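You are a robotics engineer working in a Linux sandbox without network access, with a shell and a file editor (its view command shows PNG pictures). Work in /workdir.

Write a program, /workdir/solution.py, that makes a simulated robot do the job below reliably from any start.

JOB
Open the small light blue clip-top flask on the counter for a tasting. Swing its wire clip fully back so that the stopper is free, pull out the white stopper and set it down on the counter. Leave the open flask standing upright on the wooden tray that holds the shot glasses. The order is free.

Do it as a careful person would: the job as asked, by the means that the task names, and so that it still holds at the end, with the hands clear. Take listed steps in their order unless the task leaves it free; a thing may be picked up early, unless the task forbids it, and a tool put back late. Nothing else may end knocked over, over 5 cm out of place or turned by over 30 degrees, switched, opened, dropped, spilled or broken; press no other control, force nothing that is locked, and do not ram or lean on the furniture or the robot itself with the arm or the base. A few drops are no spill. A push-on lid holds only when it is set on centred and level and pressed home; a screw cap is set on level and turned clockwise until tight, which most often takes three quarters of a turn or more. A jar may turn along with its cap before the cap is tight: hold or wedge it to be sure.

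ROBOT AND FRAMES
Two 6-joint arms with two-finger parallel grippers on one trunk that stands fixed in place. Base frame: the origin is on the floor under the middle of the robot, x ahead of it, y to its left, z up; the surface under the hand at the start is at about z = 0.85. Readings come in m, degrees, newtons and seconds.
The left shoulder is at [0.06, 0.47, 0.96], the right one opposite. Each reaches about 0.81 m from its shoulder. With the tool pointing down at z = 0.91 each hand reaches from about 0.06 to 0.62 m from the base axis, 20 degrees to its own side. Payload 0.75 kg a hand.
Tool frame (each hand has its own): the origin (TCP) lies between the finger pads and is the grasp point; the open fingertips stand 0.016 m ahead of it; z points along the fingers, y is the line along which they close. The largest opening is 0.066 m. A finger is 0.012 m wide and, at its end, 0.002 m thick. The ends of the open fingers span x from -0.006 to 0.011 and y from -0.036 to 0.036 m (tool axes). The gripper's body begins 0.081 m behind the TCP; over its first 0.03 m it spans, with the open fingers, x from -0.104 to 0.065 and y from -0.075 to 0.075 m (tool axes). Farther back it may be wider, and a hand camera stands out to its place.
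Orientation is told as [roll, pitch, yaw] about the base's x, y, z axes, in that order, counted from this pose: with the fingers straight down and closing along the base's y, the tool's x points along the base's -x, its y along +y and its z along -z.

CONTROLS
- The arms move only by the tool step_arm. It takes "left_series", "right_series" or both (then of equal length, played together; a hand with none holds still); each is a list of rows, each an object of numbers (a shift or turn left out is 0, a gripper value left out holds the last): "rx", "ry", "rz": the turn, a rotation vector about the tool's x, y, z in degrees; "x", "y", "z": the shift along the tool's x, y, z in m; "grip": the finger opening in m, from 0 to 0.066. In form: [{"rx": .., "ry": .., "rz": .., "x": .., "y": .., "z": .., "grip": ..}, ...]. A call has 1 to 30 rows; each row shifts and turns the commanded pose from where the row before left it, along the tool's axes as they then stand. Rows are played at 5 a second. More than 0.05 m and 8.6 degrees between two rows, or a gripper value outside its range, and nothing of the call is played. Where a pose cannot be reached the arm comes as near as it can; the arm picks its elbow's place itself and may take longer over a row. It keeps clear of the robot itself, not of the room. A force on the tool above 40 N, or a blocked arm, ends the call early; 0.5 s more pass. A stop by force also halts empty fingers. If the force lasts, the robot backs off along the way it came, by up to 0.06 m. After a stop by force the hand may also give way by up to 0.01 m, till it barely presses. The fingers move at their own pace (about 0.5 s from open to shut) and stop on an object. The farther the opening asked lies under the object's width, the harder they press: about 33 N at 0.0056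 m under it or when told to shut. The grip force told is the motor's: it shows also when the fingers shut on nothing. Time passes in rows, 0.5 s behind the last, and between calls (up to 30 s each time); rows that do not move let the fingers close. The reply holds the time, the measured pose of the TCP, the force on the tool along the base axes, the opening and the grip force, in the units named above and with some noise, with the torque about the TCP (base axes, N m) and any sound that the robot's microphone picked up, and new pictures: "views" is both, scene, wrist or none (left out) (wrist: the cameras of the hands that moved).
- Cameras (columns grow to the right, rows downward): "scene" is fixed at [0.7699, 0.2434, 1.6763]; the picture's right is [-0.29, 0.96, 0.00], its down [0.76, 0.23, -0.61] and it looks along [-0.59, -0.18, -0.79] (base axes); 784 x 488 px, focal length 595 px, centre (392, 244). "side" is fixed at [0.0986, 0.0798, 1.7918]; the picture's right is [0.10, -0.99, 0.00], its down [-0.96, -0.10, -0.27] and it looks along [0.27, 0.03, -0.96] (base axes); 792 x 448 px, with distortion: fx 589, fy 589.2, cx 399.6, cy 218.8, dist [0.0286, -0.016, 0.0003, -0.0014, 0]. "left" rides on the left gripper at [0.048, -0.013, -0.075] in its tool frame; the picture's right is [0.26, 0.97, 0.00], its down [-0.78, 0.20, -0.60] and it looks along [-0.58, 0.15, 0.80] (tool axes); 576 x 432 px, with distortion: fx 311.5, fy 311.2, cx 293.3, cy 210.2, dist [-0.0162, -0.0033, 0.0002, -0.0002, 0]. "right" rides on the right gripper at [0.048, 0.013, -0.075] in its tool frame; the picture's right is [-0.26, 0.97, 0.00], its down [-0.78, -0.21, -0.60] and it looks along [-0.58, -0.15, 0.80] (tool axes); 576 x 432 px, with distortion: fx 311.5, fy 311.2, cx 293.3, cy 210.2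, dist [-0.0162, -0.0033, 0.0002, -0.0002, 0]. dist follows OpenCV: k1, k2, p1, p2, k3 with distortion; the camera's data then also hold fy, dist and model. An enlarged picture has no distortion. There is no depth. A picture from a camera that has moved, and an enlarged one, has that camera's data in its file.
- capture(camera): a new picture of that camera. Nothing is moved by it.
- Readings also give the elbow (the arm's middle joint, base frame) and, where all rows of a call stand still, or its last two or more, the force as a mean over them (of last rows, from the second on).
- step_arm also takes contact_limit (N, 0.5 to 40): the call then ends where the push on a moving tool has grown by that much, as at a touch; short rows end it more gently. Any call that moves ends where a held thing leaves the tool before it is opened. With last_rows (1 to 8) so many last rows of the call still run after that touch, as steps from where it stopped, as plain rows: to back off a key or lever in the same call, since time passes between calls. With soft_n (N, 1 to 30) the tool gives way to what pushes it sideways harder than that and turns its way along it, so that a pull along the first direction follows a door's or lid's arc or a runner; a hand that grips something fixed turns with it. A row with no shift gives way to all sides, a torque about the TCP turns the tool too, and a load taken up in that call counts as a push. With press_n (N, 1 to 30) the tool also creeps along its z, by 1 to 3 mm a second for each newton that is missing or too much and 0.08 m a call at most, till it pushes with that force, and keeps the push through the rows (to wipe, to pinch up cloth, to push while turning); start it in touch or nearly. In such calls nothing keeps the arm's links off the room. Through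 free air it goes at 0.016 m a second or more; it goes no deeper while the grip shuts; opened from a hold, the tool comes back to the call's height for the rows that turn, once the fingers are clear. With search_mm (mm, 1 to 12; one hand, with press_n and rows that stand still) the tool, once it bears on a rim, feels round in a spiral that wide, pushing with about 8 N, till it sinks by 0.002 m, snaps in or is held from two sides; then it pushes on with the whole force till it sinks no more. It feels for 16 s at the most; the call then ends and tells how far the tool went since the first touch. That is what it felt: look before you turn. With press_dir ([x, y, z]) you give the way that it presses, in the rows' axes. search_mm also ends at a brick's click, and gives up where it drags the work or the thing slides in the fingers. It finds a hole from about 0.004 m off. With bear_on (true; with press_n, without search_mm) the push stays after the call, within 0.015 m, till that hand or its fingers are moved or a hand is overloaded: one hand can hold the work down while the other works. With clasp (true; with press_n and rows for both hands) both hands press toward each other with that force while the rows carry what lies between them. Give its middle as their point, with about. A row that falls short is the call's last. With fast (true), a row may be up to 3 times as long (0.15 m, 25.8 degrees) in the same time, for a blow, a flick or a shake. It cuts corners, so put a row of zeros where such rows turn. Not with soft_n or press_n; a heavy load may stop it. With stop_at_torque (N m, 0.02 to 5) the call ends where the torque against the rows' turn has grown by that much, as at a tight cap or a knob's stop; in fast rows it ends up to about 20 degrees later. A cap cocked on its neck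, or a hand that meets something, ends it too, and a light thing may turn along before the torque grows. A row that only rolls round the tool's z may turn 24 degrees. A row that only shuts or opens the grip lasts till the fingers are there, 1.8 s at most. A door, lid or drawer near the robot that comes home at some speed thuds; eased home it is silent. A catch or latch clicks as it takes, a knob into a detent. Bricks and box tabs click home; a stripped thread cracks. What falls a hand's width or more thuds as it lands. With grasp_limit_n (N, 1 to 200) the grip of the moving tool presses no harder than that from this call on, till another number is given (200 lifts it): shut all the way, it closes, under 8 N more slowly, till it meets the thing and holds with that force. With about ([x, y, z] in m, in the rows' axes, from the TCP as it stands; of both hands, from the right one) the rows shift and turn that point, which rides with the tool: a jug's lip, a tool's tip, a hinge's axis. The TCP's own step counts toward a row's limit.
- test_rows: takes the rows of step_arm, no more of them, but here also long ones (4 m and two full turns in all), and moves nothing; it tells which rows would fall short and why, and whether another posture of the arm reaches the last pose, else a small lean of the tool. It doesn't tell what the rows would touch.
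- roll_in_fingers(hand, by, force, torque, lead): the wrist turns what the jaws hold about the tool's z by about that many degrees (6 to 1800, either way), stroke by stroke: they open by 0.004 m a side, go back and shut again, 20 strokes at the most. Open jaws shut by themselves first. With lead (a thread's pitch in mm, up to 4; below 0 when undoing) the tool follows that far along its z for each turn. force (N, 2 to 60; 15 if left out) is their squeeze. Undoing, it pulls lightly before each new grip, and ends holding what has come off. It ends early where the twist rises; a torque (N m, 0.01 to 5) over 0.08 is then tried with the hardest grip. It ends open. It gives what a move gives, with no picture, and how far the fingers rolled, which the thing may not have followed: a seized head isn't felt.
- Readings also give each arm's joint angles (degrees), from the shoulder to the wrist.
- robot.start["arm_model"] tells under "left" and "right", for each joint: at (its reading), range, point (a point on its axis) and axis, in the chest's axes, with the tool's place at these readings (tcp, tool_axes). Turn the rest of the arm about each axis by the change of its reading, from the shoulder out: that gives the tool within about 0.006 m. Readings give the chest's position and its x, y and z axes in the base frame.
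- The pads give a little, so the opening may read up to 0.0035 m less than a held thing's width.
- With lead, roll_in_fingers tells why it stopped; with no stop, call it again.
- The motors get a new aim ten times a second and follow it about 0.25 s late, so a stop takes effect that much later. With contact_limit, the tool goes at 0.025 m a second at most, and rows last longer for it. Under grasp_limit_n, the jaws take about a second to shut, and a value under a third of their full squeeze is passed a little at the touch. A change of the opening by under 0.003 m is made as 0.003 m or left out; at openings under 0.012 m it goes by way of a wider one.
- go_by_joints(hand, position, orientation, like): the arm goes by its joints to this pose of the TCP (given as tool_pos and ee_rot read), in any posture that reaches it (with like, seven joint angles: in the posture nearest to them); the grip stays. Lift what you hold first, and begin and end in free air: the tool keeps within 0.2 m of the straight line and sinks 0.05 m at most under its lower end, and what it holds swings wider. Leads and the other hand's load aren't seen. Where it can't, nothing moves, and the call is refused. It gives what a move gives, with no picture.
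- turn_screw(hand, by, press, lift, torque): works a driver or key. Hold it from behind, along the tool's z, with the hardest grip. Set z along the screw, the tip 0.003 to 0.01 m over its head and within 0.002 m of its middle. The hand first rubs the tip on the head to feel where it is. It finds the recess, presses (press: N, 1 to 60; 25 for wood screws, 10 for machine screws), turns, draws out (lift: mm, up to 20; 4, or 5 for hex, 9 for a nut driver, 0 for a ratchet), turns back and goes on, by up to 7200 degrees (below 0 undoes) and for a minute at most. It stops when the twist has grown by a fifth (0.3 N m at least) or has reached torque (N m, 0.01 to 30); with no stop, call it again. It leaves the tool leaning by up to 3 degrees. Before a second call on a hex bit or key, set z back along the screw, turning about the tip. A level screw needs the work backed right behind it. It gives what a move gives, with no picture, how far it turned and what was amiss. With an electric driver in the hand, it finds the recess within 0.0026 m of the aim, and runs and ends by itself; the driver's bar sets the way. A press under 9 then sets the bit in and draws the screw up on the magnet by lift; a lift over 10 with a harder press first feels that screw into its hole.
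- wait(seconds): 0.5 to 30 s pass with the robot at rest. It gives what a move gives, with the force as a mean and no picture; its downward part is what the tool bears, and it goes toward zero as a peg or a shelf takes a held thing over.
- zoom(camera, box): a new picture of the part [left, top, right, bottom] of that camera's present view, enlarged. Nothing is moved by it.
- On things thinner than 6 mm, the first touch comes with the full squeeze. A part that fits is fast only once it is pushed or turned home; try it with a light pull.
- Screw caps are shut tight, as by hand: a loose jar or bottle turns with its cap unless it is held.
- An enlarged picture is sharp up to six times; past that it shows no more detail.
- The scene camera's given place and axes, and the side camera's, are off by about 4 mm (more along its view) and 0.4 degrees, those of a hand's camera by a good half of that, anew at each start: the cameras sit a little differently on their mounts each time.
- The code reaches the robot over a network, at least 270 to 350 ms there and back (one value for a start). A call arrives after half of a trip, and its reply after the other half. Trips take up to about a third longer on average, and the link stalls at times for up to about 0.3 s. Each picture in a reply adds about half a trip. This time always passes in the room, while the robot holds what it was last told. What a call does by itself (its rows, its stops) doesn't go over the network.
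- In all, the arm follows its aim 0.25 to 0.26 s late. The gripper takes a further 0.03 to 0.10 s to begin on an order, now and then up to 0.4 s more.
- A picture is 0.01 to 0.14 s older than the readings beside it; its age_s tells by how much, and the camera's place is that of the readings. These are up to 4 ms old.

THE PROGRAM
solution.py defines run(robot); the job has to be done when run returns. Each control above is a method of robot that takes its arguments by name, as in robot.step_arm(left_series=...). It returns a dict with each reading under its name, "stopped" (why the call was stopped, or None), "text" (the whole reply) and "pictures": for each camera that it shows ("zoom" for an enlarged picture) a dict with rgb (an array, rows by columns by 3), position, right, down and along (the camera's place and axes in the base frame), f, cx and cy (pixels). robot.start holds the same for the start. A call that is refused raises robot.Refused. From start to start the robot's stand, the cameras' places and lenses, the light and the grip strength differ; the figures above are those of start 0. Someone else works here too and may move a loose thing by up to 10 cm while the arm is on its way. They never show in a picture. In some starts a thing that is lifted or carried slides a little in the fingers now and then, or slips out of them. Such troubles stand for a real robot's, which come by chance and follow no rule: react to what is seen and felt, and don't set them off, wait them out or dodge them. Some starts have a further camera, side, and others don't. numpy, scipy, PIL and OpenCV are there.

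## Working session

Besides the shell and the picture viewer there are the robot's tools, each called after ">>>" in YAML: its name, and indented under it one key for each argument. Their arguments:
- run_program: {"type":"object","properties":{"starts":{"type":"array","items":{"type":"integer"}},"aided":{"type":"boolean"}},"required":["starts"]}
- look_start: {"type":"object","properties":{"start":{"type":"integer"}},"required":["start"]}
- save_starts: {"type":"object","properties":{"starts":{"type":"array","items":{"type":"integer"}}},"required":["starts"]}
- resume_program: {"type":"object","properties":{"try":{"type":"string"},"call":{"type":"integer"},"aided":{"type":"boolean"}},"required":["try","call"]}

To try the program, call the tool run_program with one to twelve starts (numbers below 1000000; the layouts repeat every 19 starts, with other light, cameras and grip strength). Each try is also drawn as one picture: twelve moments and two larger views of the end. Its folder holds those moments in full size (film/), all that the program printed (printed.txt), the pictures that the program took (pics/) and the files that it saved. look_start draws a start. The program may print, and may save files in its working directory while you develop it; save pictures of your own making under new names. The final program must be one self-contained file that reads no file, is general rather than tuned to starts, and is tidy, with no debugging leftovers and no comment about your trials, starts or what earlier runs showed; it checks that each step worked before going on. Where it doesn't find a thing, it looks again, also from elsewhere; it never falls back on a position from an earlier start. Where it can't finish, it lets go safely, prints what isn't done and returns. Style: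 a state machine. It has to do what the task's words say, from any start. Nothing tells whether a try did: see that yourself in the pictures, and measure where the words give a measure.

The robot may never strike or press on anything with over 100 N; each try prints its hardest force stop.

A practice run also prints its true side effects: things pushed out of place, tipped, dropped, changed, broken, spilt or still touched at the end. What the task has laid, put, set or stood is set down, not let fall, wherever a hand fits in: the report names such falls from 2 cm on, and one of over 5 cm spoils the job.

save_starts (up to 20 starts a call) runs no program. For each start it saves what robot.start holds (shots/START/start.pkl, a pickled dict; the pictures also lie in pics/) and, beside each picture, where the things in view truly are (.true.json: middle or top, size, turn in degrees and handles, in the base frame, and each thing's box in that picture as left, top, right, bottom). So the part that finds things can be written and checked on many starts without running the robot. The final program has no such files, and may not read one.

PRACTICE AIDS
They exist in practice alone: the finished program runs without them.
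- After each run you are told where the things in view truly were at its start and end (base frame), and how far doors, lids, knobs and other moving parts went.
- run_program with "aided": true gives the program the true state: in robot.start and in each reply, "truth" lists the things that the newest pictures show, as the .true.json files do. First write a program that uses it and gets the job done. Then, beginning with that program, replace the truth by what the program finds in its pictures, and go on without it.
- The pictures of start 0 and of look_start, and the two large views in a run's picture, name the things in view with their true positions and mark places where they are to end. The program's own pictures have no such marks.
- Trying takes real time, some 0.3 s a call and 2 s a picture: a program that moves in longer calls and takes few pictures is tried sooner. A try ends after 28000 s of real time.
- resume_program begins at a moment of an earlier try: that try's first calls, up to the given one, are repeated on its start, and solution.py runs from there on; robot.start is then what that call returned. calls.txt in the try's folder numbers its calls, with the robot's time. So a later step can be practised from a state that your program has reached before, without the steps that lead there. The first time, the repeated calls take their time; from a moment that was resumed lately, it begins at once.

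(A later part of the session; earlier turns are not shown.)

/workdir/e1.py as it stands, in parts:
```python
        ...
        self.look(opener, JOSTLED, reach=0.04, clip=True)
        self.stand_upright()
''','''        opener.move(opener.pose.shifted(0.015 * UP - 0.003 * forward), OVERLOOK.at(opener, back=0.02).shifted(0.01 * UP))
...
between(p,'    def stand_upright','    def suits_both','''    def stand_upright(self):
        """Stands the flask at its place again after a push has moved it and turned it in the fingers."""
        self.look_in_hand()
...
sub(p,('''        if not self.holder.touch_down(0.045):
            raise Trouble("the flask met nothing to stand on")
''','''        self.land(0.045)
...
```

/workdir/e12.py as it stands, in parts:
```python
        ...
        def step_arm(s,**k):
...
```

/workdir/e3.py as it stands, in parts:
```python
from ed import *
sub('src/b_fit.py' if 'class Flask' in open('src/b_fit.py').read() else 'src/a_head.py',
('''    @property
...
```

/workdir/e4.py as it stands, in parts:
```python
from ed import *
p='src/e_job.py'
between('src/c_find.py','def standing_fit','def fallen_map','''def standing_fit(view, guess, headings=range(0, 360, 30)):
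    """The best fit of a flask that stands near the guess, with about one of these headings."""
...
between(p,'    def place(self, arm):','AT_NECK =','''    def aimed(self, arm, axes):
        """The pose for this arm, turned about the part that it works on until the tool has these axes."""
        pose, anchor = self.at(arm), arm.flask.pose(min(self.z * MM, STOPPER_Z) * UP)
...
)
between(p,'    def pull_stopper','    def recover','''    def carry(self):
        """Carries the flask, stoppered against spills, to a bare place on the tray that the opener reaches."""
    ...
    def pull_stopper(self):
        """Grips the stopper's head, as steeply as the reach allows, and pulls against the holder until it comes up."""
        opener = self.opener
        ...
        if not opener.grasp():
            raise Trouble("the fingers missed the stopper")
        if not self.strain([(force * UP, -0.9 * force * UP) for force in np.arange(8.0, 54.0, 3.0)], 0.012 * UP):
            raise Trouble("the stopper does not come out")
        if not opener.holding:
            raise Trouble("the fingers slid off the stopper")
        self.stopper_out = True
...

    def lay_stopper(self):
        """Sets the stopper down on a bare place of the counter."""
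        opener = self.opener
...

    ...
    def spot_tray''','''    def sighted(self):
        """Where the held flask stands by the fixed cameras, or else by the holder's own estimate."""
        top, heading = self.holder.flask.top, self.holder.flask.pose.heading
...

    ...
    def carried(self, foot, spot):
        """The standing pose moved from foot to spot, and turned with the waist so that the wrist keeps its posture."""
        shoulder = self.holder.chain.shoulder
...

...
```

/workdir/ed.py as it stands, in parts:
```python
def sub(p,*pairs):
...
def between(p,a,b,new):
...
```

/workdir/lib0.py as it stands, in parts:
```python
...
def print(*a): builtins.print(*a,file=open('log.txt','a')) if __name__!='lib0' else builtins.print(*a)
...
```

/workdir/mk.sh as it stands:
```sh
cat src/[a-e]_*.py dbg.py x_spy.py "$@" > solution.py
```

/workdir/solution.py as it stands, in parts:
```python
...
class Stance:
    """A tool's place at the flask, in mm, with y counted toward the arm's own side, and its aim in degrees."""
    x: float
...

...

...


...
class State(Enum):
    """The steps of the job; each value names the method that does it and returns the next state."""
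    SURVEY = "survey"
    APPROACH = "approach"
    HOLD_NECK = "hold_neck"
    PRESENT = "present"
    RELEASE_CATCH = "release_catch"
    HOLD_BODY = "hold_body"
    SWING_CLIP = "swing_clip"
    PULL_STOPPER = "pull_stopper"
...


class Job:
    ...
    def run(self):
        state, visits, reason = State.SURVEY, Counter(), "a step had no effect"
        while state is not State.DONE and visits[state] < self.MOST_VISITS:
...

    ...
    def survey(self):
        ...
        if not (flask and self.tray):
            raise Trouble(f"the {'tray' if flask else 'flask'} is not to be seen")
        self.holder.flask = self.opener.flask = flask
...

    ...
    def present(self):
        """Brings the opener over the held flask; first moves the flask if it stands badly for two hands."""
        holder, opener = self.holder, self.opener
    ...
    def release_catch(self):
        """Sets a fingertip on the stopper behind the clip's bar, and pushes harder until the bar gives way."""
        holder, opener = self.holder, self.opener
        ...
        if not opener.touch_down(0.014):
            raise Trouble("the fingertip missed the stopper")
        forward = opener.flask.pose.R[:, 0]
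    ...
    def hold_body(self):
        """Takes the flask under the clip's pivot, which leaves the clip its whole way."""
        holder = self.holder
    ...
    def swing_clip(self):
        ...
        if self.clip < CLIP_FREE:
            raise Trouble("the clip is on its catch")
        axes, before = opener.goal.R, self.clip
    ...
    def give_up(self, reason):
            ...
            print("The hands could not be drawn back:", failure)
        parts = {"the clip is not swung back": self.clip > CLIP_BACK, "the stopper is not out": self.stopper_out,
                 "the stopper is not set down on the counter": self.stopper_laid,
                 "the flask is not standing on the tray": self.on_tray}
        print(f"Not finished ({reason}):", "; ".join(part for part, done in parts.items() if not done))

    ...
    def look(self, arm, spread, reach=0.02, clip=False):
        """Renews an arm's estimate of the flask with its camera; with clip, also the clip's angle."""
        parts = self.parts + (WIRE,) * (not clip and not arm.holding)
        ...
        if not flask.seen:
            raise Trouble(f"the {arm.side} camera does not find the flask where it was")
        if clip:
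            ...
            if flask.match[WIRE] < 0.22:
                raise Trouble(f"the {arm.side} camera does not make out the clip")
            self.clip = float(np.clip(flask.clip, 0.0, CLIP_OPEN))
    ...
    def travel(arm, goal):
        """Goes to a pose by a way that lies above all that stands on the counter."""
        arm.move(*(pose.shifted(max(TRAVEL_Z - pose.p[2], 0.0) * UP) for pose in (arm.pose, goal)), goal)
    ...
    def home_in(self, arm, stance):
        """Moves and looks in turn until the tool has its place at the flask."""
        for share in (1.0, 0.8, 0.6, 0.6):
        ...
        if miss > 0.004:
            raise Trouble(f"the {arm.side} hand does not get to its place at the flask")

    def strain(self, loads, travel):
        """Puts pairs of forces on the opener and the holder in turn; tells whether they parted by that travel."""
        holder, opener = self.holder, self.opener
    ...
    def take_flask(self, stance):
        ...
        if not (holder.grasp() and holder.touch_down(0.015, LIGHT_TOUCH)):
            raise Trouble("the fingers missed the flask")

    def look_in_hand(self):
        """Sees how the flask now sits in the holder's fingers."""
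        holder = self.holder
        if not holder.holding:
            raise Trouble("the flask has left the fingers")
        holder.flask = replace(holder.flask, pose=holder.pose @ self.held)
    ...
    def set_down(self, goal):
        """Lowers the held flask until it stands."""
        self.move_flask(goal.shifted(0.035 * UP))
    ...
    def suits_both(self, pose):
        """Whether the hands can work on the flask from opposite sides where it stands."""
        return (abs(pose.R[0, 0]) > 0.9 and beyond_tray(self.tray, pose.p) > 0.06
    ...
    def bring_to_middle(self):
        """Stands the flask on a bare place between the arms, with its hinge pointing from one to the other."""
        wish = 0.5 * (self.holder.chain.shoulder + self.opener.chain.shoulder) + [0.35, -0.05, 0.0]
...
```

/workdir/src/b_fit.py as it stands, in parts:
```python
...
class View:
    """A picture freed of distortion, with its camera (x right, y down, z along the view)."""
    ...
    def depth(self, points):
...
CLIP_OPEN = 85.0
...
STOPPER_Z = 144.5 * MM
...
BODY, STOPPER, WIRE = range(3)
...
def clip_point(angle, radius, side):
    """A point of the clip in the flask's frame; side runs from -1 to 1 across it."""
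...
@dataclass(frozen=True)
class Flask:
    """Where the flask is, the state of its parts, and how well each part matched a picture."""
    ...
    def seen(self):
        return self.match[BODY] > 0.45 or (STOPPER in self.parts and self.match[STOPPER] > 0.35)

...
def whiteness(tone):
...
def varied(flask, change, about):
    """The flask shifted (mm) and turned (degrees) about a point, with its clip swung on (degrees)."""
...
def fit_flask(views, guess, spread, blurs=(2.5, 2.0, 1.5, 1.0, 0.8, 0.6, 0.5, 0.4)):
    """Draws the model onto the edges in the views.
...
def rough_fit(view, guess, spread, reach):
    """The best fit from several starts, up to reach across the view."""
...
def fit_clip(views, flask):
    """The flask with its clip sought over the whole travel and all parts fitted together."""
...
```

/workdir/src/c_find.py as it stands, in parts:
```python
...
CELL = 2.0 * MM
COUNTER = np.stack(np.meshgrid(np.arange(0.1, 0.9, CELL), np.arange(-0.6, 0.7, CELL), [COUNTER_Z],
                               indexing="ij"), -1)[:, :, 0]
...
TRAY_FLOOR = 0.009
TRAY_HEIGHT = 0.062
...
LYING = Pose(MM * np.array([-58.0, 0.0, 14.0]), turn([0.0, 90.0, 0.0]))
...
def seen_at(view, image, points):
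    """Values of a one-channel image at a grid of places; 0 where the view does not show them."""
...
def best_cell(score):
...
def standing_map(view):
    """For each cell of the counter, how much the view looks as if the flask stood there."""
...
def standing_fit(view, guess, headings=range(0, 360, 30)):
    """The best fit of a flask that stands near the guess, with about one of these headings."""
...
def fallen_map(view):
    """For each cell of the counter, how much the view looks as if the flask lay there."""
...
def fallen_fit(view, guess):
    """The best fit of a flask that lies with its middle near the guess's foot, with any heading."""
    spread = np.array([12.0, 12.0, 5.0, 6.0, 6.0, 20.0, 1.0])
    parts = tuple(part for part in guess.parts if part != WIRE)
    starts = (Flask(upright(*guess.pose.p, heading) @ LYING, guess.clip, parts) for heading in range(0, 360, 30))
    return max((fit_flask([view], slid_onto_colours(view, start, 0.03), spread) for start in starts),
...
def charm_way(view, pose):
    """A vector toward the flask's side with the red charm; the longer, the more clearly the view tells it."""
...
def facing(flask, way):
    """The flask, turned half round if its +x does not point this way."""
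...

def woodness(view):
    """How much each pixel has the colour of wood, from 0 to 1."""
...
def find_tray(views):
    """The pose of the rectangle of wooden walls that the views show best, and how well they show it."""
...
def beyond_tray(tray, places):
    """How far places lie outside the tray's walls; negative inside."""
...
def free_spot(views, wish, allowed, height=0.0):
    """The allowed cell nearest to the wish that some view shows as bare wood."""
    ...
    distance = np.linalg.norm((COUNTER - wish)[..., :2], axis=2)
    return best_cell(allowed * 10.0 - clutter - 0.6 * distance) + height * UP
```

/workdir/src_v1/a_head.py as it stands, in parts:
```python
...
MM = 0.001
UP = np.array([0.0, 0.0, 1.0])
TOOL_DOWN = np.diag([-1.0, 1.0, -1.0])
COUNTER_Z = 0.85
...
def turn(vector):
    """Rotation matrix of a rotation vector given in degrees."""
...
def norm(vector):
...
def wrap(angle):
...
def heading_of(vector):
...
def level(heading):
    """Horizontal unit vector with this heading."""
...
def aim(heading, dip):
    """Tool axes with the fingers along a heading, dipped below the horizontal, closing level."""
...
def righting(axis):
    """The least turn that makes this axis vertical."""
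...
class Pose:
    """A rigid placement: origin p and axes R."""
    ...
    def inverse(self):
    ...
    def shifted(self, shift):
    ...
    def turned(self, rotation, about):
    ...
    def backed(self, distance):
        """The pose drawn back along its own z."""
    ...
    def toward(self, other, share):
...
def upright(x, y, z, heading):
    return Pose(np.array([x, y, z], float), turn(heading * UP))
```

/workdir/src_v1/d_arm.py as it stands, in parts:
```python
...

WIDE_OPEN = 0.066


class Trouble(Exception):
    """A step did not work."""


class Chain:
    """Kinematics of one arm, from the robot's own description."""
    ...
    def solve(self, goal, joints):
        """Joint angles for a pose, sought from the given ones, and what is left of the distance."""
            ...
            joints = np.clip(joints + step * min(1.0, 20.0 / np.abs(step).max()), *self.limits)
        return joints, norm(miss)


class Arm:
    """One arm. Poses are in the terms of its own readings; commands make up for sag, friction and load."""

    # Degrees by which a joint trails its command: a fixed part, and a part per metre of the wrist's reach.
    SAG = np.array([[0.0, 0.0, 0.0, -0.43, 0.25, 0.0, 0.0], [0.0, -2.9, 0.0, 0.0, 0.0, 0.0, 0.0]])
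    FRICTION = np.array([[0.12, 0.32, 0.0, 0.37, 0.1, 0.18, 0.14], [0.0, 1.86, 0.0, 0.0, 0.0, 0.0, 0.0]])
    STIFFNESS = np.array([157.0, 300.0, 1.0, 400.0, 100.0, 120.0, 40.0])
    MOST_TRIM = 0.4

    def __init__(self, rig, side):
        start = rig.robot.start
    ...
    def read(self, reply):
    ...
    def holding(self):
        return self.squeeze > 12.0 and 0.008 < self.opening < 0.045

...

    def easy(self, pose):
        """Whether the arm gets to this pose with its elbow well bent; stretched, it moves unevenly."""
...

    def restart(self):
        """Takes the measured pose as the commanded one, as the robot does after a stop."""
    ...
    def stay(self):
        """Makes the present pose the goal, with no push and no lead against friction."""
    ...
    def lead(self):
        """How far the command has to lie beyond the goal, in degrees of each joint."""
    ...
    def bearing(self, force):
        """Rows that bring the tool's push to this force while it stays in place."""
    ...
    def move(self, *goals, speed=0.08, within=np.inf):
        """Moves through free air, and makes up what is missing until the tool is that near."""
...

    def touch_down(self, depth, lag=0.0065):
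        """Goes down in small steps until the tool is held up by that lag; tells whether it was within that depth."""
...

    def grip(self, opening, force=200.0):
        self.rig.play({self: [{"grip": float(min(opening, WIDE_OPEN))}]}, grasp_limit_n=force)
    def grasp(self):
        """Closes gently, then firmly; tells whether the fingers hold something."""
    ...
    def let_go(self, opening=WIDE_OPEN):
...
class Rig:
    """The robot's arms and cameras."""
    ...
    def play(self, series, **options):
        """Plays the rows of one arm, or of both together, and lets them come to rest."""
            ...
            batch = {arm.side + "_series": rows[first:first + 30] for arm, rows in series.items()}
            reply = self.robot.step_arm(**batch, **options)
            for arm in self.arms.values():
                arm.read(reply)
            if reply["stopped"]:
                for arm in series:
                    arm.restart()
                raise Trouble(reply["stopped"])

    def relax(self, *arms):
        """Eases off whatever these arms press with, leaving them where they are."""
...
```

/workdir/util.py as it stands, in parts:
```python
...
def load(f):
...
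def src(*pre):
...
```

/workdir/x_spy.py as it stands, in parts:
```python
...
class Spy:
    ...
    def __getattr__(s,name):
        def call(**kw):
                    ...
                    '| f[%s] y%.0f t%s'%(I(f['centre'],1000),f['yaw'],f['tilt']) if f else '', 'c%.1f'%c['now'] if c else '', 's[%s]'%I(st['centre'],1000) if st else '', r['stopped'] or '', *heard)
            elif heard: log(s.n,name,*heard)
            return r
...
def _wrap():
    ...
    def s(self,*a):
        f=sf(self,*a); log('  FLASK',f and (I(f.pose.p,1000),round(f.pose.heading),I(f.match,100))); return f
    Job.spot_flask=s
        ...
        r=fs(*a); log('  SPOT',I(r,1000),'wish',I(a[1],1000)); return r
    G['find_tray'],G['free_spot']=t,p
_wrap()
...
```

View /workdir/tmp/m.png

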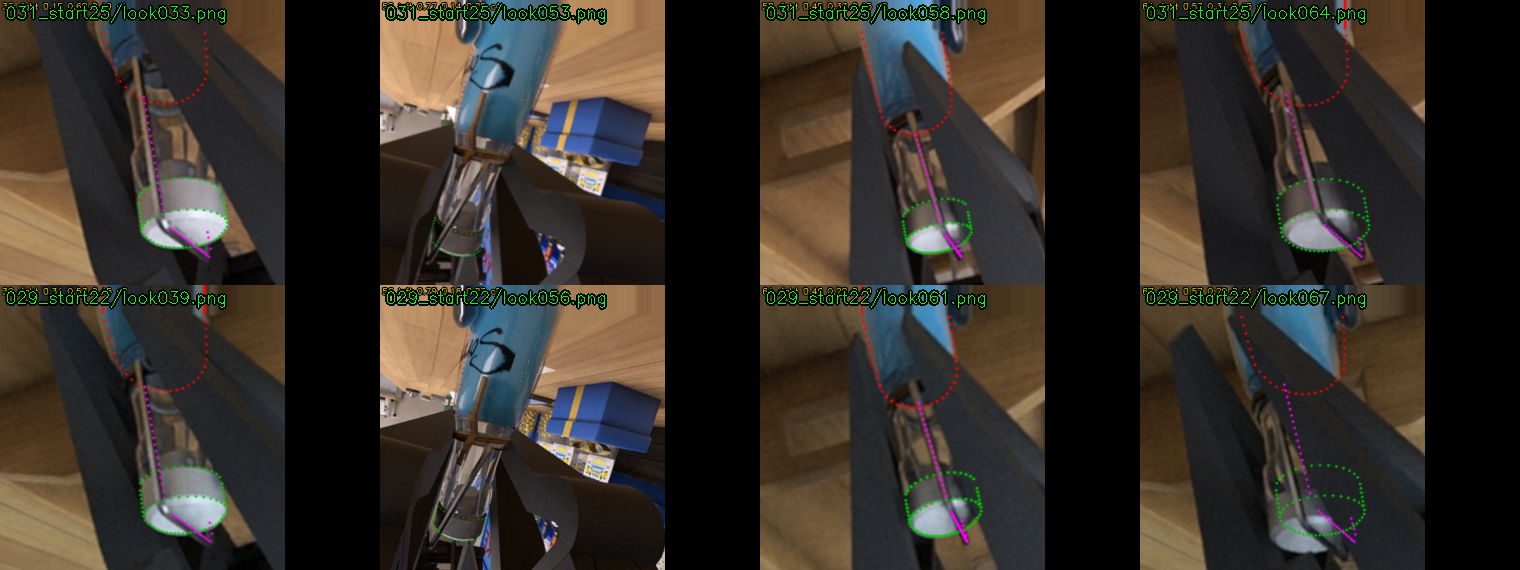

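```bash
cd /workdir && cat > e5.py <<'E'
from ed import *
p='src/d_arm.py'
sub(p,('''        return joints, norm(miss)
''','''        return joints, norm(miss)

    def posture(self, goal):
        """Joint angles for a pose with the forearm least twisted; None where it is out of reach."""
        seeds = (np.append(self.rest[:4], [0.0, 60.0, roll]) for roll in (0.0, -120.0, 120.0))
        found = [joints for joints, miss in (self.solve(goal, seed) for seed in seeds) if miss < 0.001]
        return min(found, key=lambda joints: abs(joints[4]) + 360.0 * (joints[5] < 0.0), default=None)

    def bend(self, goal):
        """The elbow's angle at a pose; 0 where it is out of reach."""
        joints = self.posture(goal)
        return 0.0 if joints is None else joints[3]
'''),
('WIDE_OPEN = 0.066\n','''WIDE_OPEN = 0.066
# How far the tool trails its goal when it presses lightly or firmly.
LIGHT_TOUCH, FIRM_TOUCH = 0.004, 0.0065
# Elbow angles under which an arm moves unevenly, and under which it is too stretched to work.
EASY_BEND, LEAST_BEND = 63.0, 47.0
'''),
('0.008 < self.opening < 0.045','0.008 < self.opening < 0.056'),
('''            reply = self.robot.step_arm(**batch, **options)
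            for arm in self.arms.values():
                arm.read(reply)
            if reply["stopped"]:
                for arm in series:
                    arm.restart()
                raise Trouble(reply["stopped"])
''','''            self.take_in(self.robot.step_arm(**batch, **options), series)

    def take_in(self, reply, moved):
        """Takes the readings from the reply to a move of these arms."""
        for arm in self.arms.values():
            arm.read(reply)
        if reply["stopped"]:
            for arm in moved:
                arm.restart()
            raise Trouble(reply["stopped"])
'''))
between(p,'    def easy(self','    def restart','''    def go(self, goal):
        """Goes to a pose by the joints; the rows that follow then start from a known command."""
        joints = self.chain.posture(goal)
        if joints is None:
            raise Trouble(f"the {self.side} arm does not reach {np.round(goal.p, 2)}")
        self.stay()
        self.goal, self.goal_joints = goal, joints
        command = self.chain.pose(joints + self.lead())
        angles = Rotation.from_matrix(command.R @ TOOL_DOWN).as_euler("xyz", degrees=True)
        reply = self.rig.robot.go_by_joints(hand=self.side, position=command.p.tolist(),
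                                            orientation=angles.tolist(), like=joints.tolist())
        self.command = command
        self.rig.take_in(reply, [self])

''')
between(p,'    def touch_down','    def grip','''    def feel(self, *goals):
        """Moves through these poses one by one; tells whether the tool got through without being held up."""
        for goal in goals:
            self.push(goal)
            if norm(self.pose.p - goal.p) > 0.011:
                return False
        return True

    def touch_down(self, depth, lag=FIRM_TOUCH):
        """Goes down in small steps until the tool is held up by that lag; tells whether it was within that depth."""
        self.stay()
        for _ in range(int((depth + lag) / 0.003) + 1):
            self.push(self.goal.shifted(-0.003 * UP))
            if self.pose.p[2] - self.goal.p[2] > lag:
                return True
        return False

''')
p='src/c_find.py'
sub(p,('- 0.6 * distance)','- 2.0 * distance)'),
('''def woodness(view):''','''def find_stopper(views, near, reach):
    """The place, level with a point and within reach of it, where a view shows a small white thing; or None."""
    scores = []
    for view in views:
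        white = seen_at(view, whiteness(view.tone), COUNTER + (near[2] - COUNTER_Z) * UP)
        scores.append(cv2.GaussianBlur(white, (0, 0), 0.006 / CELL) - 2.5 * cv2.GaussianBlur(white, (0, 0), 0.025 / CELL))
    score = (np.max(scores, axis=0) + 0.3 * np.min(scores, axis=0)) * (np.linalg.norm(COUNTER - near, axis=2) < reach)
    return np.append(best_cell(score)[:2], near[2]) if score.max() > 0.25 else None


def woodness(view):'''))
f='src/b_fit.py' if 'class Flask' in open('src/b_fit.py').read() else 'src/a_head.py'
sub(f,('return self.match[BODY] > 0.45 or (STOPPER in self.parts and self.match[STOPPER] > 0.35)',
'''top = self.match[STOPPER] + 0.4 * self.match[WIRE] * (WIRE in self.parts)
        return self.match[BODY] > 0.45 or (STOPPER in self.parts and top > 0.38)'''))
E
python3 e5.py
cat > src/e_job.py <<'E'
# ---------------------------------------------------------------- the job

@dataclass(frozen=True)
class Stance:
    """A tool's place at the flask, in mm, with y counted toward the arm's own side, and its aim in degrees."""
    x: float
    y: float
    z: float
    dip: float
    twist: float = 0.0

    def at(self, arm, back=0.0, flask=None):
        """The pose for this arm, drawn back from the flask's axis by a distance."""
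        frame = flask or arm.flask.pose
        side = np.sign(frame.inverse()(arm.chain.shoulder)[1])
        heading = -side * (90.0 + self.twist)
        return frame @ Pose(MM * np.array([self.x, side * self.y, self.z]) - back * level(heading),
                            aim(heading, self.dip))

    def aimed(self, arm, axes):
        """The pose for this arm, turned about the part that it works on until the tool has these axes."""
        pose, anchor = self.at(arm), arm.flask.pose(min(self.z * MM, STOPPER_Z) * UP)
        return pose.turned(axes @ pose.R.T, anchor)


AT_NECK = Stance(-2.0, -16.0, 116.0, dip=28.0, twist=8.0)
AT_BODY = Stance(1.0, 9.0, 95.0, dip=28.0, twist=8.0)
OVER_CATCH = Stance(24.5, 11.0, 174.0, dip=45.0)
AT_STOPPER = Stance(0.0, 5.0, 153.5, dip=45.0)
OVERLOOK = Stance(0.0, 35.0, 178.0, dip=45.0)
OVER_FALLEN = Stance(16.0, 0.0, 72.0, dip=18.0, twist=90.0)
FINGERTIP = np.array([0.008, 0.0, 0.016])
PAD = np.array([0.003, 0.0, 0.009])
CATCH_OPENING = 0.058
STOPPER_OPENING = 0.04
CLIP_FREE = 10.0
CLIP_BACK = 81.0
TRAVEL_Z = 1.07
CARRY_LIFT = TRAY_HEIGHT + 0.022
LOW_LIFT = 0.035
# Uncertainties of an estimate of the flask, in the terms of varied().
UNSURE = np.array([12.0, 12.0, 12.0, 4.0, 4.0, 3.0, 2.0])
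JOSTLED = np.array([5.0, 5.0, 4.0, 3.0, 3.0, 5.0, 5.0])
IN_HAND = np.array([4.0, 4.0, 4.0, 3.0, 3.0, 1.0, 1.0])
NEAR = np.array([3.0, 3.0, 3.0, 2.0, 2.0, 2.0, 2.0])
STEADY = np.array([3.0, 3.0, 3.0, 0.7, 0.7, 1.0, 2.0])


class State(Enum):
    """The steps of the job; each value names the method that does it and returns the next state."""
    SURVEY = "survey"
    APPROACH = "approach"
    HOLD_NECK = "hold_neck"
    PRESENT = "present"
    RELEASE_CATCH = "release_catch"
    HOLD_BODY = "hold_body"
    SWING_CLIP = "swing_clip"
    CARRY = "carry"
    PULL_STOPPER = "pull_stopper"
    LAY_STOPPER = "lay_stopper"
    LEAVE_FLASK = "leave_flask"
    RECOVER = "recover"
    STAND_UP = "stand_up"
    FETCH_STOPPER = "fetch_stopper"
    DONE = "done"


class Job:
    MOST_VISITS = 10

    def __init__(self, robot):
        self.failures = (Trouble, robot.Refused)
        self.rig = Rig(robot)
        self.holder, self.opener = self.arms = tuple(self.rig.arms.values())
        self.bearer = self.opener
        self.views, self.tray = {}, None
        self.standing = self.held = None
        self.body_grip = AT_BODY
        self.clip = 0.0
        self.stopper_out = self.stopper_laid = self.on_tray = self.flask_left = False

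    def run(self):
        state, visits, reason = State.SURVEY, Counter(), "a step had no effect"
        while state is not State.DONE and visits[state] < self.MOST_VISITS:
            visits[state] += 1
            try:
                state = getattr(self, state.value)()
            except self.failures as failure:
                state, reason = State.RECOVER, failure
        if state is not State.DONE:
            self.give_up(reason)

    def give_up(self, reason):
        for arm in (self.opener, self.holder):
            try:
                self.clear(arm)
            except self.failures as failure:
                print(f"The {arm.side} hand could not be drawn back: {failure}")
        parts = {"the clip is not swung back": self.clip > CLIP_BACK, "the stopper is not out": self.stopper_out,
                 "the stopper is not set down on the counter": self.stopper_laid,
                 "the open flask is not left standing on the tray": self.flask_left}
        print(f"Not finished ({reason}):", "; ".join(part for part, done in parts.items() if not done))

    # ------------------------------------------------------------ the usual states

    def survey(self):
        """Finds the flask and the tray."""
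        flask = tray = None
        for views in self.vantages():
            flask, tray = flask or self.spot_flask(views), tray or self.spot_tray(views)
            if flask and tray:
                self.holder.flask = self.opener.flask = flask
                self.tray = tray
                return State.APPROACH if flask.pose.tilt < 30.0 else State.STAND_UP
        raise Trouble(f"the {'tray' if flask else 'flask'} is not to be seen")

    def approach(self):
        """Brings the holder up to the flask, and makes sure that the flask has not been moved meanwhile."""
        holder = self.holder
        self.travel(holder, AT_NECK.at(holder, back=0.1))
        again = self.spot_flask(self.overview())
        if again and norm(again.top - holder.flask.top) > 0.02:
            holder.flask = again
            return State.APPROACH if again.pose.tilt < 30.0 else State.RECOVER
        flask = self.look(holder, UNSURE, reach=0.06)
        holder.flask = facing(flask, charm_way(self.rig.view(holder.side), flask.pose) + 0.2 * flask.pose.R[:, 0])
        holder.move(AT_NECK.at(holder, back=0.05))
        self.look(holder, NEAR, clip=True)
        return State.HOLD_NECK if self.clip < CLIP_FREE else State.HOLD_BODY

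    def hold_neck(self):
        self.take_flask(AT_NECK)
        return State.PRESENT

    def present(self):
        """Brings the opener over the held flask; first moves the flask if it stands badly for two hands."""
        opener = self.opener
        if not self.suits_both(self.holder.flask.pose):
            self.bring_to_middle()
        opener.flask = Flask(self.sighted())
        opener.grip(CATCH_OPENING)
        self.travel(opener, OVERLOOK.at(opener, back=0.06))
        self.look(opener, UNSURE, reach=0.08)
        return State.RELEASE_CATCH if self.clip < CLIP_FREE else State.SWING_CLIP

    def release_catch(self):
        """Sets a fingertip on the stopper behind the clip's bar, and pushes harder until the bar gives way."""
        holder, opener = self.arms
        opener.move(OVER_CATCH.at(opener, back=0.03))
        self.look(opener, NEAR)
        self.home_in(opener, OVER_CATCH)
        if not opener.touch_down(0.014):
            raise Trouble("the fingertip missed the stopper")
        forward = opener.flask.pose.R[:, 0]
        # Along an arm its joints' friction bears most of the load, so less of that part is commanded.
        push, brace = (forward - 0.6 * (forward @ arm.outward) * arm.outward for arm in (opener, holder))
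        self.strain([(force * push - (2.0 + 0.1 * force) * UP, -force * brace - 3.0 * UP)
                     for force in np.arange(6.0, 37.0, 2.5)], 0.015 * forward)
        opener.move(opener.pose.shifted(0.015 * UP - 0.003 * forward), OVERLOOK.at(opener, back=0.02).shifted(0.01 * UP))
        self.straighten()
        self.look(opener, JOSTLED, reach=0.04, clip=True)
        return State.HOLD_NECK if self.clip < CLIP_FREE else State.HOLD_BODY

    def hold_body(self):
        """Takes the flask under the clip's pivot, which leaves the clip its whole way."""
        presented = self.holder.holding
        self.take_flask(self.body_grip)
        return State.SWING_CLIP if presented else State.PRESENT

    def swing_clip(self):
        """Leads the clip round to its stop with one finger, which starts just clear of the stopper's rim."""
        opener = self.opener
        opener.grip(STOPPER_OPENING)
        opener.move(OVERLOOK.at(opener))
        frame = self.look(opener, JOSTLED, reach=0.04, clip=True).pose
        if self.clip < CLIP_FREE:
            raise Trouble("the clip is on its catch")
        axes, before = opener.goal.R, self.clip
        finger = axes @ FINGERTIP - 0.5 * STOPPER_OPENING * frame.R[:, 0]
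        side = np.sign(frame.inverse()(opener.chain.shoulder)[1])
        angles = np.linspace(min(self.clip, 65.0) - 13.0, CLIP_OPEN + 10.0, 9)
        tips = clip_point(angles, np.interp(angles, (0.0, 25.0, 45.0), (0.0305, 0.033, 0.03)),
                          side * np.interp(angles, (22.0, 50.0), (1.1, 0.2)))
        path = [Pose(tip - finger, axes) for tip in frame(tips)]
        opener.move(path[0].shifted(0.006 * UP), within=0.002)
        if self.clip < 28.0 and opener.touch_down(0.01, LIGHT_TOUCH):
            rise = opener.pose.p[2] + 0.002 - path[0].p[2]
            path = [pose.shifted(rise * share * UP) for pose, share in zip(path, np.linspace(1.0, 0.0, len(path)))]
        if opener.feel(*path):
            opener.touch_down(0.014, LIGHT_TOUCH)
        opener.move(opener.pose.backed(0.012).shifted(0.018 * UP), OVERLOOK.at(opener))
        self.look(opener, NEAR, clip=True)
        if self.clip > CLIP_BACK:
            return State.CARRY
        if self.clip > before + 5.0 or self.clip < 50.0:
            return State.SWING_CLIP
        self.body_grip = replace(AT_BODY, z=AT_BODY.z - 3.0)
        return State.HOLD_BODY

    def carry(self):
        """Carries the flask over the tray's wall and stands it on a bare place toward the opener."""
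        self.park(self.opener)
        foot = self.sighted().p
        self.lift_flask(CARRY_LIFT)
        for _ in range(3):
            before = self.tray
            wish = before.p + 0.11 * level(heading_of(self.opener.chain.shoulder - before.p))
            spot = free_spot(self.views.values(), wish, beyond_tray(before, COUNTER) < -0.045, TRAY_FLOOR)
            goal = self.carried(foot, spot)
            self.move_flask(goal.shifted((CARRY_LIFT - TRAY_FLOOR) * UP))
            self.tray = self.spot_tray(self.overview()) or before
            if norm(self.tray.p - before.p) < 0.015:
                break
        self.set_down(goal)
        self.on_tray = beyond_tray(self.tray, self.sighted().p) < -0.015
        if not self.on_tray:
            raise Trouble("the flask has missed the tray")
        return State.LEAVE_FLASK if self.stopper_out else State.PULL_STOPPER

    def pull_stopper(self):
        """Grips the stopper's head, as steeply as the reach allows, and pulls against the holder until it comes up."""
        opener = self.opener
        opener.flask = Flask(self.sighted())
        heading = heading_of(opener.flask.top - opener.chain.shoulder) + 13.0
        grip = self.easiest([(opener, AT_STOPPER.aimed(opener, aim(heading, dip))) for dip in range(45, 12, -8)])[1]
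        if grip is None:
            self.bring_to_middle()
            return State.PULL_STOPPER
        opener.grip(STOPPER_OPENING)
        self.travel(opener, grip.backed(0.08))
        self.look(opener, UNSURE, reach=0.06)
        opener.move(AT_STOPPER.aimed(opener, grip.R).backed(0.035))
        self.look(opener, JOSTLED, clip=True)
        self.check_clip()
        self.home_in(opener, AT_STOPPER)
        if not opener.grasp():
            raise Trouble("the fingers missed the stopper")
        if not self.strain([(force * UP, -0.9 * force * UP) for force in np.arange(8.0, 54.0, 3.0)], 0.012 * UP):
            raise Trouble("the stopper does not come out")
        if not opener.holding:
            raise Trouble("the fingers slid off the stopper")
        self.stopper_out = True
        return State.LAY_STOPPER

    def lay_stopper(self):
        """Sets the stopper down on a bare place of the counter."""
        arm = self.bearer
        spot = self.middle(np.linalg.norm(COUNTER - self.holder.flask.pose.p - [0.0, 0.02, 0.0], axis=2) > 0.14)
        dip = np.clip(np.degrees(np.arcsin(-arm.pose.R[2, 2])), 38.0, 45.0)
        over = Pose(spot + 0.05 * UP, aim(1.3 * heading_of(spot - arm.chain.shoulder), dip))
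        high = max(arm.pose.p[2] + 0.01, COUNTER_Z + 0.19)
        arm.move(raised(arm.pose, high), raised(over, high - 0.04), over)
        if not (arm.touch_down(0.06) and arm.holding):
            raise Trouble("the stopper has not been set down")
        arm.let_go(STOPPER_OPENING)
        self.park(arm)
        self.stopper_laid = find_stopper(self.overview().values(), spot + 0.01 * UP, 0.08) is not None
        return self.what_is_left()

    def leave_flask(self):
        """Lets the flask go, and sees whether it has stayed upright with its clip back."""
        holder = self.holder
        holder.let_go()
        holder.move(holder.pose.shifted(-0.04 * level(heading_of(holder.pose.R[:, 2]))), speed=0.04)
        if (self.standing.inverse() @ self.look(holder, JOSTLED, clip=True).pose).tilt > 12.0:
            raise Trouble("the flask has not stayed upright")
        self.check_clip()
        self.park(holder)
        self.flask_left = True
        return self.what_is_left()

    def what_is_left(self):
        """The next state once the stopper is out and no hand has it."""
        if self.flask_left:
            return State.DONE if self.stopper_laid else State.FETCH_STOPPER
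        return State.LEAVE_FLASK if self.on_tray else State.CARRY

    # ------------------------------------------------------------ the states after a mishap

    def recover(self):
        """Goes on with a stopper that is in hand; else clears the hands, so that all can be looked at afresh."""
        self.rig.relax(*self.arms)
        if self.stopper_out and self.bearer.holding:
            return State.LAY_STOPPER
        self.clear(self.opener)
        if self.stopper_out and self.on_tray and self.holder.holding:
            return State.LEAVE_FLASK
        self.clear(self.holder)
        return self.what_is_left() if self.flask_left else State.SURVEY

    def stand_up(self):
        """Takes the fallen flask from above and stands it up; one that lies too far for that is first laid nearer."""
        self.holder.flask = self.opener.flask = facing(self.holder.flask, UP)
        self.on_tray = False
        stances = [replace(OVER_FALLEN, dip=dip) for dip in (18.0, 28.0, 0.0, -22.0, -45.0)]
        choices = [(arm, stance.at(arm), stance) for stance in stances for arm in self.arms]
        arm, _, stance = self.easiest(choices[:4]) or self.easiest(choices) or (None,) * 3
        if arm is None:
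            raise Trouble("the fallen flask is out of reach")
        arm.go(stance.at(arm, back=0.13))
        self.look(arm, UNSURE, reach=0.06)
        arm.move(stance.at(arm, back=0.04))
        self.look(arm, JOSTLED)
        self.home_in(arm, stance)
        arm.touch_down(0.02, LIGHT_TOUCH)
        arm.move(arm.pose.shifted(0.002 * UP))
        held = arm.pose.inverse() @ arm.flask.pose
        if not arm.grasp():
            raise Trouble("the fingers missed the fallen flask")
        arm.move(arm.pose.shifted(0.13 * UP))
        if stance.dip <= 0.0:
            arm.move(Pose(self.middle(np.linalg.norm(COUNTER - arm.chain.shoulder, axis=2) < 0.48) + 0.15 * UP, arm.pose.R))
            arm.move(arm.pose.shifted(-0.09 * UP))
            return State.RECOVER
        goal = upright(*self.middle(), 180.0)
        arm.go(goal.shifted(0.1 * UP) @ held.inverse())
        arm.move(goal.shifted(LOW_LIFT * UP) @ held.inverse())
        guess = Flask(arm.pose @ held, self.clip, self.parts)
        flask = max((rough_fit(view, guess, 2.0 * UNSURE, 0.04) for view in self.close_ups(guess)), key=lambda fit: fit.score)
        if flask.seen:
            arm.move(arm.pose.turned(righting(flask.pose.R[:, 2]), arm.pose.p))
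        return State.RECOVER

    def fetch_stopper(self):
        """Picks the stopper up from where it has fallen or rolled to."""
        places = (find_stopper(views.values(), self.middle() + 0.012 * UP, 0.4) for views in self.vantages())
        place = next((place for place in places if place is not None), None)
        if place is None:
            raise Trouble("the stopper is not to be seen")
        choice = self.easiest([(arm, Pose(place + 0.08 * UP, aim(heading_of(place - arm.chain.shoulder), dip)))
                               for dip in (80.0, 65.0, 50.0) for arm in self.arms])
        if not choice:
            raise Trouble("the stopper is out of reach")
        arm, over = choice
        arm.grip(STOPPER_OPENING)
        self.travel(arm, over)
        for height in (0.035, 0.008):
            place = find_stopper([self.rig.view(arm.side)], place, 0.05)
            if place is None:
                raise Trouble(f"the {arm.side} camera does not find the stopper")
            arm.move(arm.pose.shifted(0.005 * UP), Pose(place + height * UP - over.R @ PAD, over.R))
            arm.touch_down(height + 0.02, LIGHT_TOUCH)
            place[2] = arm.pose(PAD)[2]
        arm.move(arm.pose.shifted(0.002 * UP))
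        if not arm.grasp():
            raise Trouble("the fingers missed the stopper")
        self.bearer = arm
        return State.LAY_STOPPER

    # ------------------------------------------------------------ looking

    @property
    def parts(self):
        return (BODY,) if self.stopper_out else (BODY, STOPPER)

    def overview(self):
        return {camera: self.rig.view(camera) for camera in self.rig.fixed}

    def vantages(self):
        """Yields the fixed cameras' pictures with the arms out of the way, then with a hand's from several places."""
        for arm in self.arms:
            self.park(arm)
        self.views = self.overview()
        yield self.views
        for arm, y in ((self.opener, -0.15), (self.holder, 0.15), (self.holder, 0.3)):
            arm.move(Pose(np.array([0.28, y, 1.11]), TOOL_DOWN))
            yield {**self.overview(), arm.side: self.rig.view(arm.side)}
            self.park(arm)

    def spot_flask(self, views):
        """The flask, standing or lying, as the best of these cameras shows it; or None."""
        found, way = [], np.zeros(3)
        for camera, view in views.items():
            standing, fallen = standing_map(view), fallen_map(view)
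            if max(standing.max(), fallen.max()) > 0.25:
                close = self.rig.close_up(camera, view, best_cell(standing) + 0.07 * UP, 0.13)
                flask = max(standing_fit(close, Flask(upright(*best_cell(standing), 0.0), self.clip, self.parts + (WIRE,))),
                            fallen_fit(close, Flask(upright(*best_cell(fallen), 0.0), self.clip, self.parts)),
                            key=lambda fit: replace(fit, parts=self.parts).score)
                if flask.seen:
                    found.append(flask)
                    way += charm_way(close, flask.pose)
        return facing(max(found, key=lambda fit: fit.score), way) if found else None

    @staticmethod
    def spot_tray(views):
        tray, score = find_tray(views.values())
        return tray if score > 0.09 else None

    def close_ups(self, flask):
        return [self.rig.close_up(camera, view, flask.pose(0.08 * UP), 0.11) for camera, view in self.views.items()]

    def sighted(self):
        """Where the held flask stands by the fixed cameras, or else by the holder's own estimate."""
        top, heading = self.holder.flask.top, self.holder.flask.pose.heading
        floor = COUNTER_Z + TRAY_FLOOR * (beyond_tray(self.tray, top) < 0.0)
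        guess = Flask(upright(*top[:2], floor, heading), self.clip, self.parts + (WIRE,))
        fits = [standing_fit(view, guess, [heading]) for view in self.close_ups(guess)]
        tops = [fit.top for fit in fits if fit.seen] or [top]
        return upright(*np.mean(tops, axis=0)[:2], floor, heading)

    def look(self, arm, spread, reach=0.02, clip=False):
        """Renews an arm's estimate of the flask with its camera; with clip, also the clip's angle."""
        wire_known = not (clip or arm.holding or arm.flask.pose.tilt > 30.0)
        view = self.rig.view(arm.side)
        flask = rough_fit(view, Flask(arm.flask.pose, self.clip, self.parts + (WIRE,) * wire_known), spread, reach)
        views = [view, self.rig.close_up(arm.side, view, flask.pose([0.006, 0.0, 0.125]), 0.045)]
        flask = fit_flask(views, flask, spread, (1.5, 1.0, 0.7, 0.5, 0.4))
        if not flask.seen:
            raise Trouble(f"the {arm.side} camera does not find the flask where it was")
        if clip:
            flask = fit_clip(views, flask)
            if flask.match[WIRE] < 0.22:
                raise Trouble(f"the {arm.side} camera does not make out the clip")
            self.clip = float(np.clip(flask.clip, 0.0, CLIP_OPEN))
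        arm.flask = flask
        return flask

    def look_in_hand(self):
        """Sees how the flask now sits in the holder's fingers."""
        holder = self.holder
        if not holder.holding:
            raise Trouble("the flask has left the fingers")
        holder.flask = replace(holder.flask, pose=holder.pose @ self.held)
        self.held = holder.pose.inverse() @ self.look(holder, IN_HAND).pose

    def check_clip(self):
        if self.clip < CLIP_BACK - 2.0:
            raise Trouble("the clip has not stayed back")

    def middle(self, allowed=True):
        """A bare place of the counter between the arms, clear of the tray."""
        wish = 0.5 * (self.holder.chain.shoulder + self.opener.chain.shoulder) + [0.35, -0.05, 0.0]
        return free_spot(self.views.values(), wish, allowed & (beyond_tray(self.tray, COUNTER) > 0.09))

    # ------------------------------------------------------------ moving the hands

    @staticmethod
    def easiest(choices):
        """Of (arm, pose, ...) choices the first that is easy to reach, else the least stretched; None if none will do."""
        bends = [min(arm.chain.bend(pose), EASY_BEND) for arm, pose, *_ in choices]
        return choices[int(np.argmax(bends))] if max(bends) > LEAST_BEND else None

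    @staticmethod
    def travel(arm, goal):
        """Goes to a pose by a way that lies above all that stands on the counter."""
        arm.move(raised(arm.pose, TRAVEL_Z), raised(goal, TRAVEL_Z), goal)

    @staticmethod
    def park(arm):
        """Draws an empty hand back and up, and out of the other's way."""
        if arm.pose.p[2] < TRAVEL_Z:
            back = arm.pose.backed(0.06)
            arm.move(back, raised(back, TRAVEL_Z).shifted(-0.02 * arm.outward))
        inward = -np.sign(arm.chain.shoulder[1])
        arm.go(Pose(np.append(arm.chain.shoulder[:2] + [0.24, 0.2 * inward], TRAVEL_Z + 0.04), aim(70.0 * inward, 50.0)))

    def clear(self, arm):
        """Sets down what a hand holds, a lifted flask where it last stood, and parks the hand."""
        if arm.holding:
            if arm is self.holder and self.held:
                self.move_flask(raised(self.standing, (arm.pose @ self.held).p[2]))
            arm.touch_down(0.25)
        if arm.opening < WIDE_OPEN - 0.003:
            arm.let_go()
        if arm is self.holder:
            self.held = None
        self.park(arm)

    def home_in(self, arm, stance):
        """Moves and looks in turn until the tool has its place at the flask."""
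        for share in (1.0, 0.8, 0.6, 0.6):
            place = arm.pose.toward(stance.aimed(arm, arm.pose.R), share).p
            arm.move(Pose(place, arm.goal.R), speed=0.05, within=0.0015)
            self.look(arm, STEADY)
            miss = norm(stance.aimed(arm, arm.pose.R).p - arm.pose.p)
            if miss < 0.002:
                break
        if miss > 0.004:
            raise Trouble(f"the {arm.side} hand does not get to its place at the flask")

    def strain(self, loads, travel):
        """Puts pairs of forces on the opener and the holder in turn; tells whether they parted by that travel."""
        holder, opener = self.arms
        goal = opener.pose.p - holder.pose.p + travel
        holder.stay()
        opener.stay()
        with suppress(Trouble):
            for push, brace in loads:
                self.rig.play({opener: opener.bearing(push), holder: holder.bearing(brace)})
                if (opener.pose.p - holder.pose.p - goal) @ travel > 0.0:
                    break
        self.rig.relax(holder, opener)
        return (opener.pose.p - holder.pose.p - goal + 0.2 * travel) @ travel > 0.0

    # ------------------------------------------------------------ moving the flask

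    def take_flask(self, stance):
        """Closes the holder on the flask, anew if it holds it, and presses the flask lightly on what it stands on."""
        holder = self.holder
        if holder.holding:
            holder.let_go()
            self.look(holder, JOSTLED)
        holder.move(stance.at(holder, back=0.01))
        self.look(holder, NEAR)
        self.home_in(holder, stance)
        self.standing = holder.flask.pose
        self.held = holder.pose.inverse() @ self.standing
        if not (holder.grasp() and holder.touch_down(0.015, LIGHT_TOUCH)):
            raise Trouble("the fingers missed the flask")

    def move_flask(self, *poses):
        self.holder.move(*(pose @ self.held.inverse() for pose in poses), speed=0.06)

    def lift_flask(self, height):
        self.on_tray = False
        self.move_flask(self.standing.shifted(height * UP))
        self.look_in_hand()
        self.move_flask(self.standing.shifted(height * UP))

    def carried(self, foot, spot):
        """The standing pose moved from foot to spot, and turned with the waist so that the wrist keeps its posture."""
        shoulder = self.holder.chain.shoulder
        swing = turn((heading_of(spot - shoulder) - heading_of(foot - shoulder)) * UP)
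        return self.standing.turned(swing, foot).shifted(spot - foot)

    def set_down(self, goal):
        self.move_flask(goal.shifted(LOW_LIFT * UP))
        self.look_in_hand()
        self.move_flask(goal.shifted(0.015 * UP))
        self.land(0.045, FIRM_TOUCH)

    def straighten(self):
        """Stands the flask at its place again after a push has moved it and turned it in the fingers."""
        self.look_in_hand()
        lifted = self.standing.shifted(0.008 * UP)
        self.move_flask(Pose(np.append(self.holder.flask.pose.p[:2], lifted.p[2]), lifted.R), lifted)
        self.land(0.025, LIGHT_TOUCH)

    def land(self, depth, lag):
        """Lowers the held flask until it stands."""
        if not self.holder.touch_down(depth, lag):
            raise Trouble("the flask met nothing to stand on")
        self.standing = self.holder.pose @ self.held
        self.holder.flask = replace(self.holder.flask, pose=self.standing)

    def suits_both(self, pose):
        """Whether the hands can work on the flask from opposite sides where it stands."""
        bends = [arm.chain.bend(stance.at(arm, flask=pose)) for arm, stance in zip(self.arms, (AT_BODY, AT_STOPPER))]
        return abs(pose.R[0, 0]) > 0.9 and beyond_tray(self.tray, pose.p) > 0.06 and min(bends) > EASY_BEND

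    def bring_to_middle(self):
        """Stands the flask on a bare place between the arms, with its hinge pointing from one to the other."""
        self.park(self.opener)
        foot, spot = self.sighted().p, self.middle()
        square = turn(-0.5 * wrap(2.0 * self.standing.heading) * UP)
        goal = Pose(self.carried(foot, spot).p, square @ self.standing.R)
        height = CARRY_LIFT if beyond_tray(self.tray, np.linspace(foot, spot)).min() < 0.05 else LOW_LIFT
        self.lift_flask(height)
        self.move_flask(goal.shifted(height * UP))
        self.set_down(goal)


def run(robot):
    Job(robot).run()
E
cat > e6.py <<'E'
from ed import *
sub('src/a_head.py',('''    return Pose(np.array([x, y, z], float), turn(heading * UP))
''','''    return Pose(np.array([x, y, z], float), turn(heading * UP))


def raised(pose, z):
    """The pose, lifted to this level if it lies lower."""
    return pose.shifted(max(z - pose.p[2], 0.0) * UP)
'''))
sub('src/c_find.py',('''    parts = tuple(part for part in guess.parts if part != WIRE)
    starts = (Flask(upright(*guess.pose.p, heading) @ LYING, guess.clip, parts) for''','''    starts = (replace(guess, pose=upright(*guess.pose.p, heading) @ LYING) for'''))
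sub('src/e_job.py',('''        grip = self.easiest([(opener, AT_STOPPER.aimed(opener, aim(heading, dip))) for dip in range(45, 12, -8)])[1]
        if grip is None:
            self.bring_to_middle()
            return State.PULL_STOPPER
''','''        choice = self.easiest([(opener, AT_STOPPER.aimed(opener, aim(heading, dip))) for dip in range(45, 12, -8)])
        if not choice:
            self.bring_to_middle()
            return State.PULL_STOPPER
        grip = choice[1]
'''))
sub('x_spy.py',("    G['find_tray'],G['free_spot']=t,p","""    fst=find_stopper
    def q(*a):
        r=fst(*a); log('  STOPPER',r if r is None else I(r,1000)); return r
    G['find_tray'],G['free_spot'],G['find_stopper']=t,p,q"""),
("round(f.pose.heading),I(f.match,100))","round(f.pose.heading),'t%d'%f.pose.tilt,I(f.match,100))"),
("            elif heard:","            elif name=='go_by_joints': h=kw['hand']; log('%d t%.0f GO'%(s.n,r['t']),h,I(r[h+'_tool_pos'],1000),'j',I(r[h+'_joint angles']),r['stopped'] or '',*heard)\n            elif heard:"))
E
python3 e6.py; sh mk.sh
cat > t32.py <<'E'
from util import *; globals().update(src()); import pickle,time
np.set_printoptions(suppress=True,precision=3,linewidth=200)
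st=pickle.load(open('shots/0/start.pkl','rb'))
for side,s in (('left',-1),('right',1)):
    c=Chain(st,side); t=time.time()
    print(c.posture(Pose(np.append(c.shoulder[:2]+[.24,.2*s],1.11),aim(70*s,50))).round(),time.time()-t)
    print(c.posture(Pose(np.array([.41,-.05,.92]),aim(0,18))).round(),c.posture(Pose(np.array([.28,-.15*s,1.11]),TOOL_DOWN)).round())
print(c.bend(Pose(np.array([.468,.15,1.008]),aim(70,13))))
for n in range(0,20,2):
    st=pickle.load(open('shots/%d/start.pkl'%n,'rb')); vs=[View(st['pictures'][c]) for c in ('scene','side')]
    tray=find_tray(vs)[0]; wish=tray.p+.11*level(heading_of(c.shoulder-tray.p))
    print(n,[(1000*(free_spot(v,wish,beyond_tray(tray,COUNTER)<-.045,TRAY_FLOOR)-wish))[:2].round() for v in (vs,vs[:1])],find_stopper(vs,np.array([.41,-.05,.862]),.4))
for d in sorted(glob.glob('runs/031*')+glob.glob('runs/029*')):
    vs=[View(load(sorted(glob.glob(d+'/pics/*_%s.png'%c))[-1])) for c in ('scene','side')]
    o=[]
    for v in vs:
        white = seen_at(v, whiteness(v.tone), COUNTER + .012 * UP)
        s=(cv2.GaussianBlur(white, (0, 0), 0.006 / CELL) - 2.5 * cv2.GaussianBlur(white, (0, 0), 0.025 / CELL))*(np.linalg.norm(COUNTER-[.41,-.05,.85],axis=2)<.4)
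        for k in range(2):
            b=best_cell(s); o+=[b[:2],round(float(s.max()),2)]; s[np.linalg.norm(COUNTER-b,axis=2)<.03]=0
    print(d[5:],*o)
E
python3 t32.py
```

```text
[ 22. -28.   0. 116.  31.  66. -54.] 0.005403041839599609
[ 73.  51.   0.  63. -79.  68. 109.] [ 56.   7.   0.  72.   0. 101.  55.]
[ 22. -28.   0. 116.  31.  66. -54.] 0.003882169723510742
[ 69.  34.   0.  95. -89.  63. 126.] [ 55.   7.   0.  72.   0. 101.  55.]
55.00406365191471
0 [array([ 0., -0.]), array([ 0., -0.])] [0.388 0.308 0.862]
2 [array([7., 1.]), array([71., 63.])] [ 0.456 -0.118  0.862]
4 [array([5., 2.]), array([13.,  4.])] [ 0.534 -0.042  0.862]
6 [array([1., 2.]), array([7., 8.])] [0.446 0.038 0.862]
8 [array([13.,  3.]), array([13.,  3.])] [0.44  0.31  0.862]
10 [array([19.,  9.]), array([13., 43.])] [0.464 0.11  0.862]
12 [array([13.,  3.]), array([13.,  3.])] None
14 [array([3., 1.]), array([11.,  1.])] [ 0.45  -0.108  0.862]
16 [array([9., 1.]), array([11.,  3.])] None
18 [array([3., 1.]), array([9., 1.])] [ 0.442 -0.114  0.862]
029_start20 [ 0.434 -0.188] 0.42 [0.196 0.232] 0.1 [ 0.424 -0.196] 0.49 [0.56  0.184] 0.17
029_start21 [ 0.48  -0.182] 0.5 [0.25  0.238] 0.4 [ 0.472 -0.186] 0.34 [0.454 0.19 ] 0.16
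029_start22 [ 0.422 -0.204] 0.48 [ 0.554 -0.286] 0.23 [ 0.422 -0.206] 0.46 [0.418 0.126] 0.08
029_start23 [ 0.406 -0.182] 0.24 [0.432 0.178] 0.19 [ 0.406 -0.174] 0.47 [ 0.658 -0.252] 0.35
029_start24 [ 0.454 -0.186] 0.27 [0.332 0.228] 0.21 [ 0.446 -0.194] 0.51 [0.526 0.18 ] 0.15
029_start25 [0.486 0.31 ] 0.49 [ 0.388 -0.202] 0.22 [ 0.396 -0.194] 0.5 [ 0.454 -0.092] 0.18
029_start26 [ 0.42  -0.198] 0.44 [0.504 0.126] 0.14 [ 0.42  -0.186] 0.5 [ 0.27  -0.244] 0.15
029_start27 [ 0.452 -0.194] 0.51 [0.432 0.066] 0.05 [ 0.446 -0.202] 0.54 [0.514 0.148] 0.14
031_start25 [0.486 0.31 ] 0.49 [ 0.418 -0.142] 0.16 [ 0.424 -0.136] 0.52 [0.388 0.116] 0.22
031_start28 [ 0.41 -0.14] 0.41 [0.42 0.09] 0.09 [ 0.418 -0.134] 0.51 [ 0.258 -0.248] 0.19
031_start29 [0.646 0.116] 0.03 [0.198 0.15 ] 0.02 [ 0.42  -0.132] 0.52 [ 0.222 -0.092] 0.14
```

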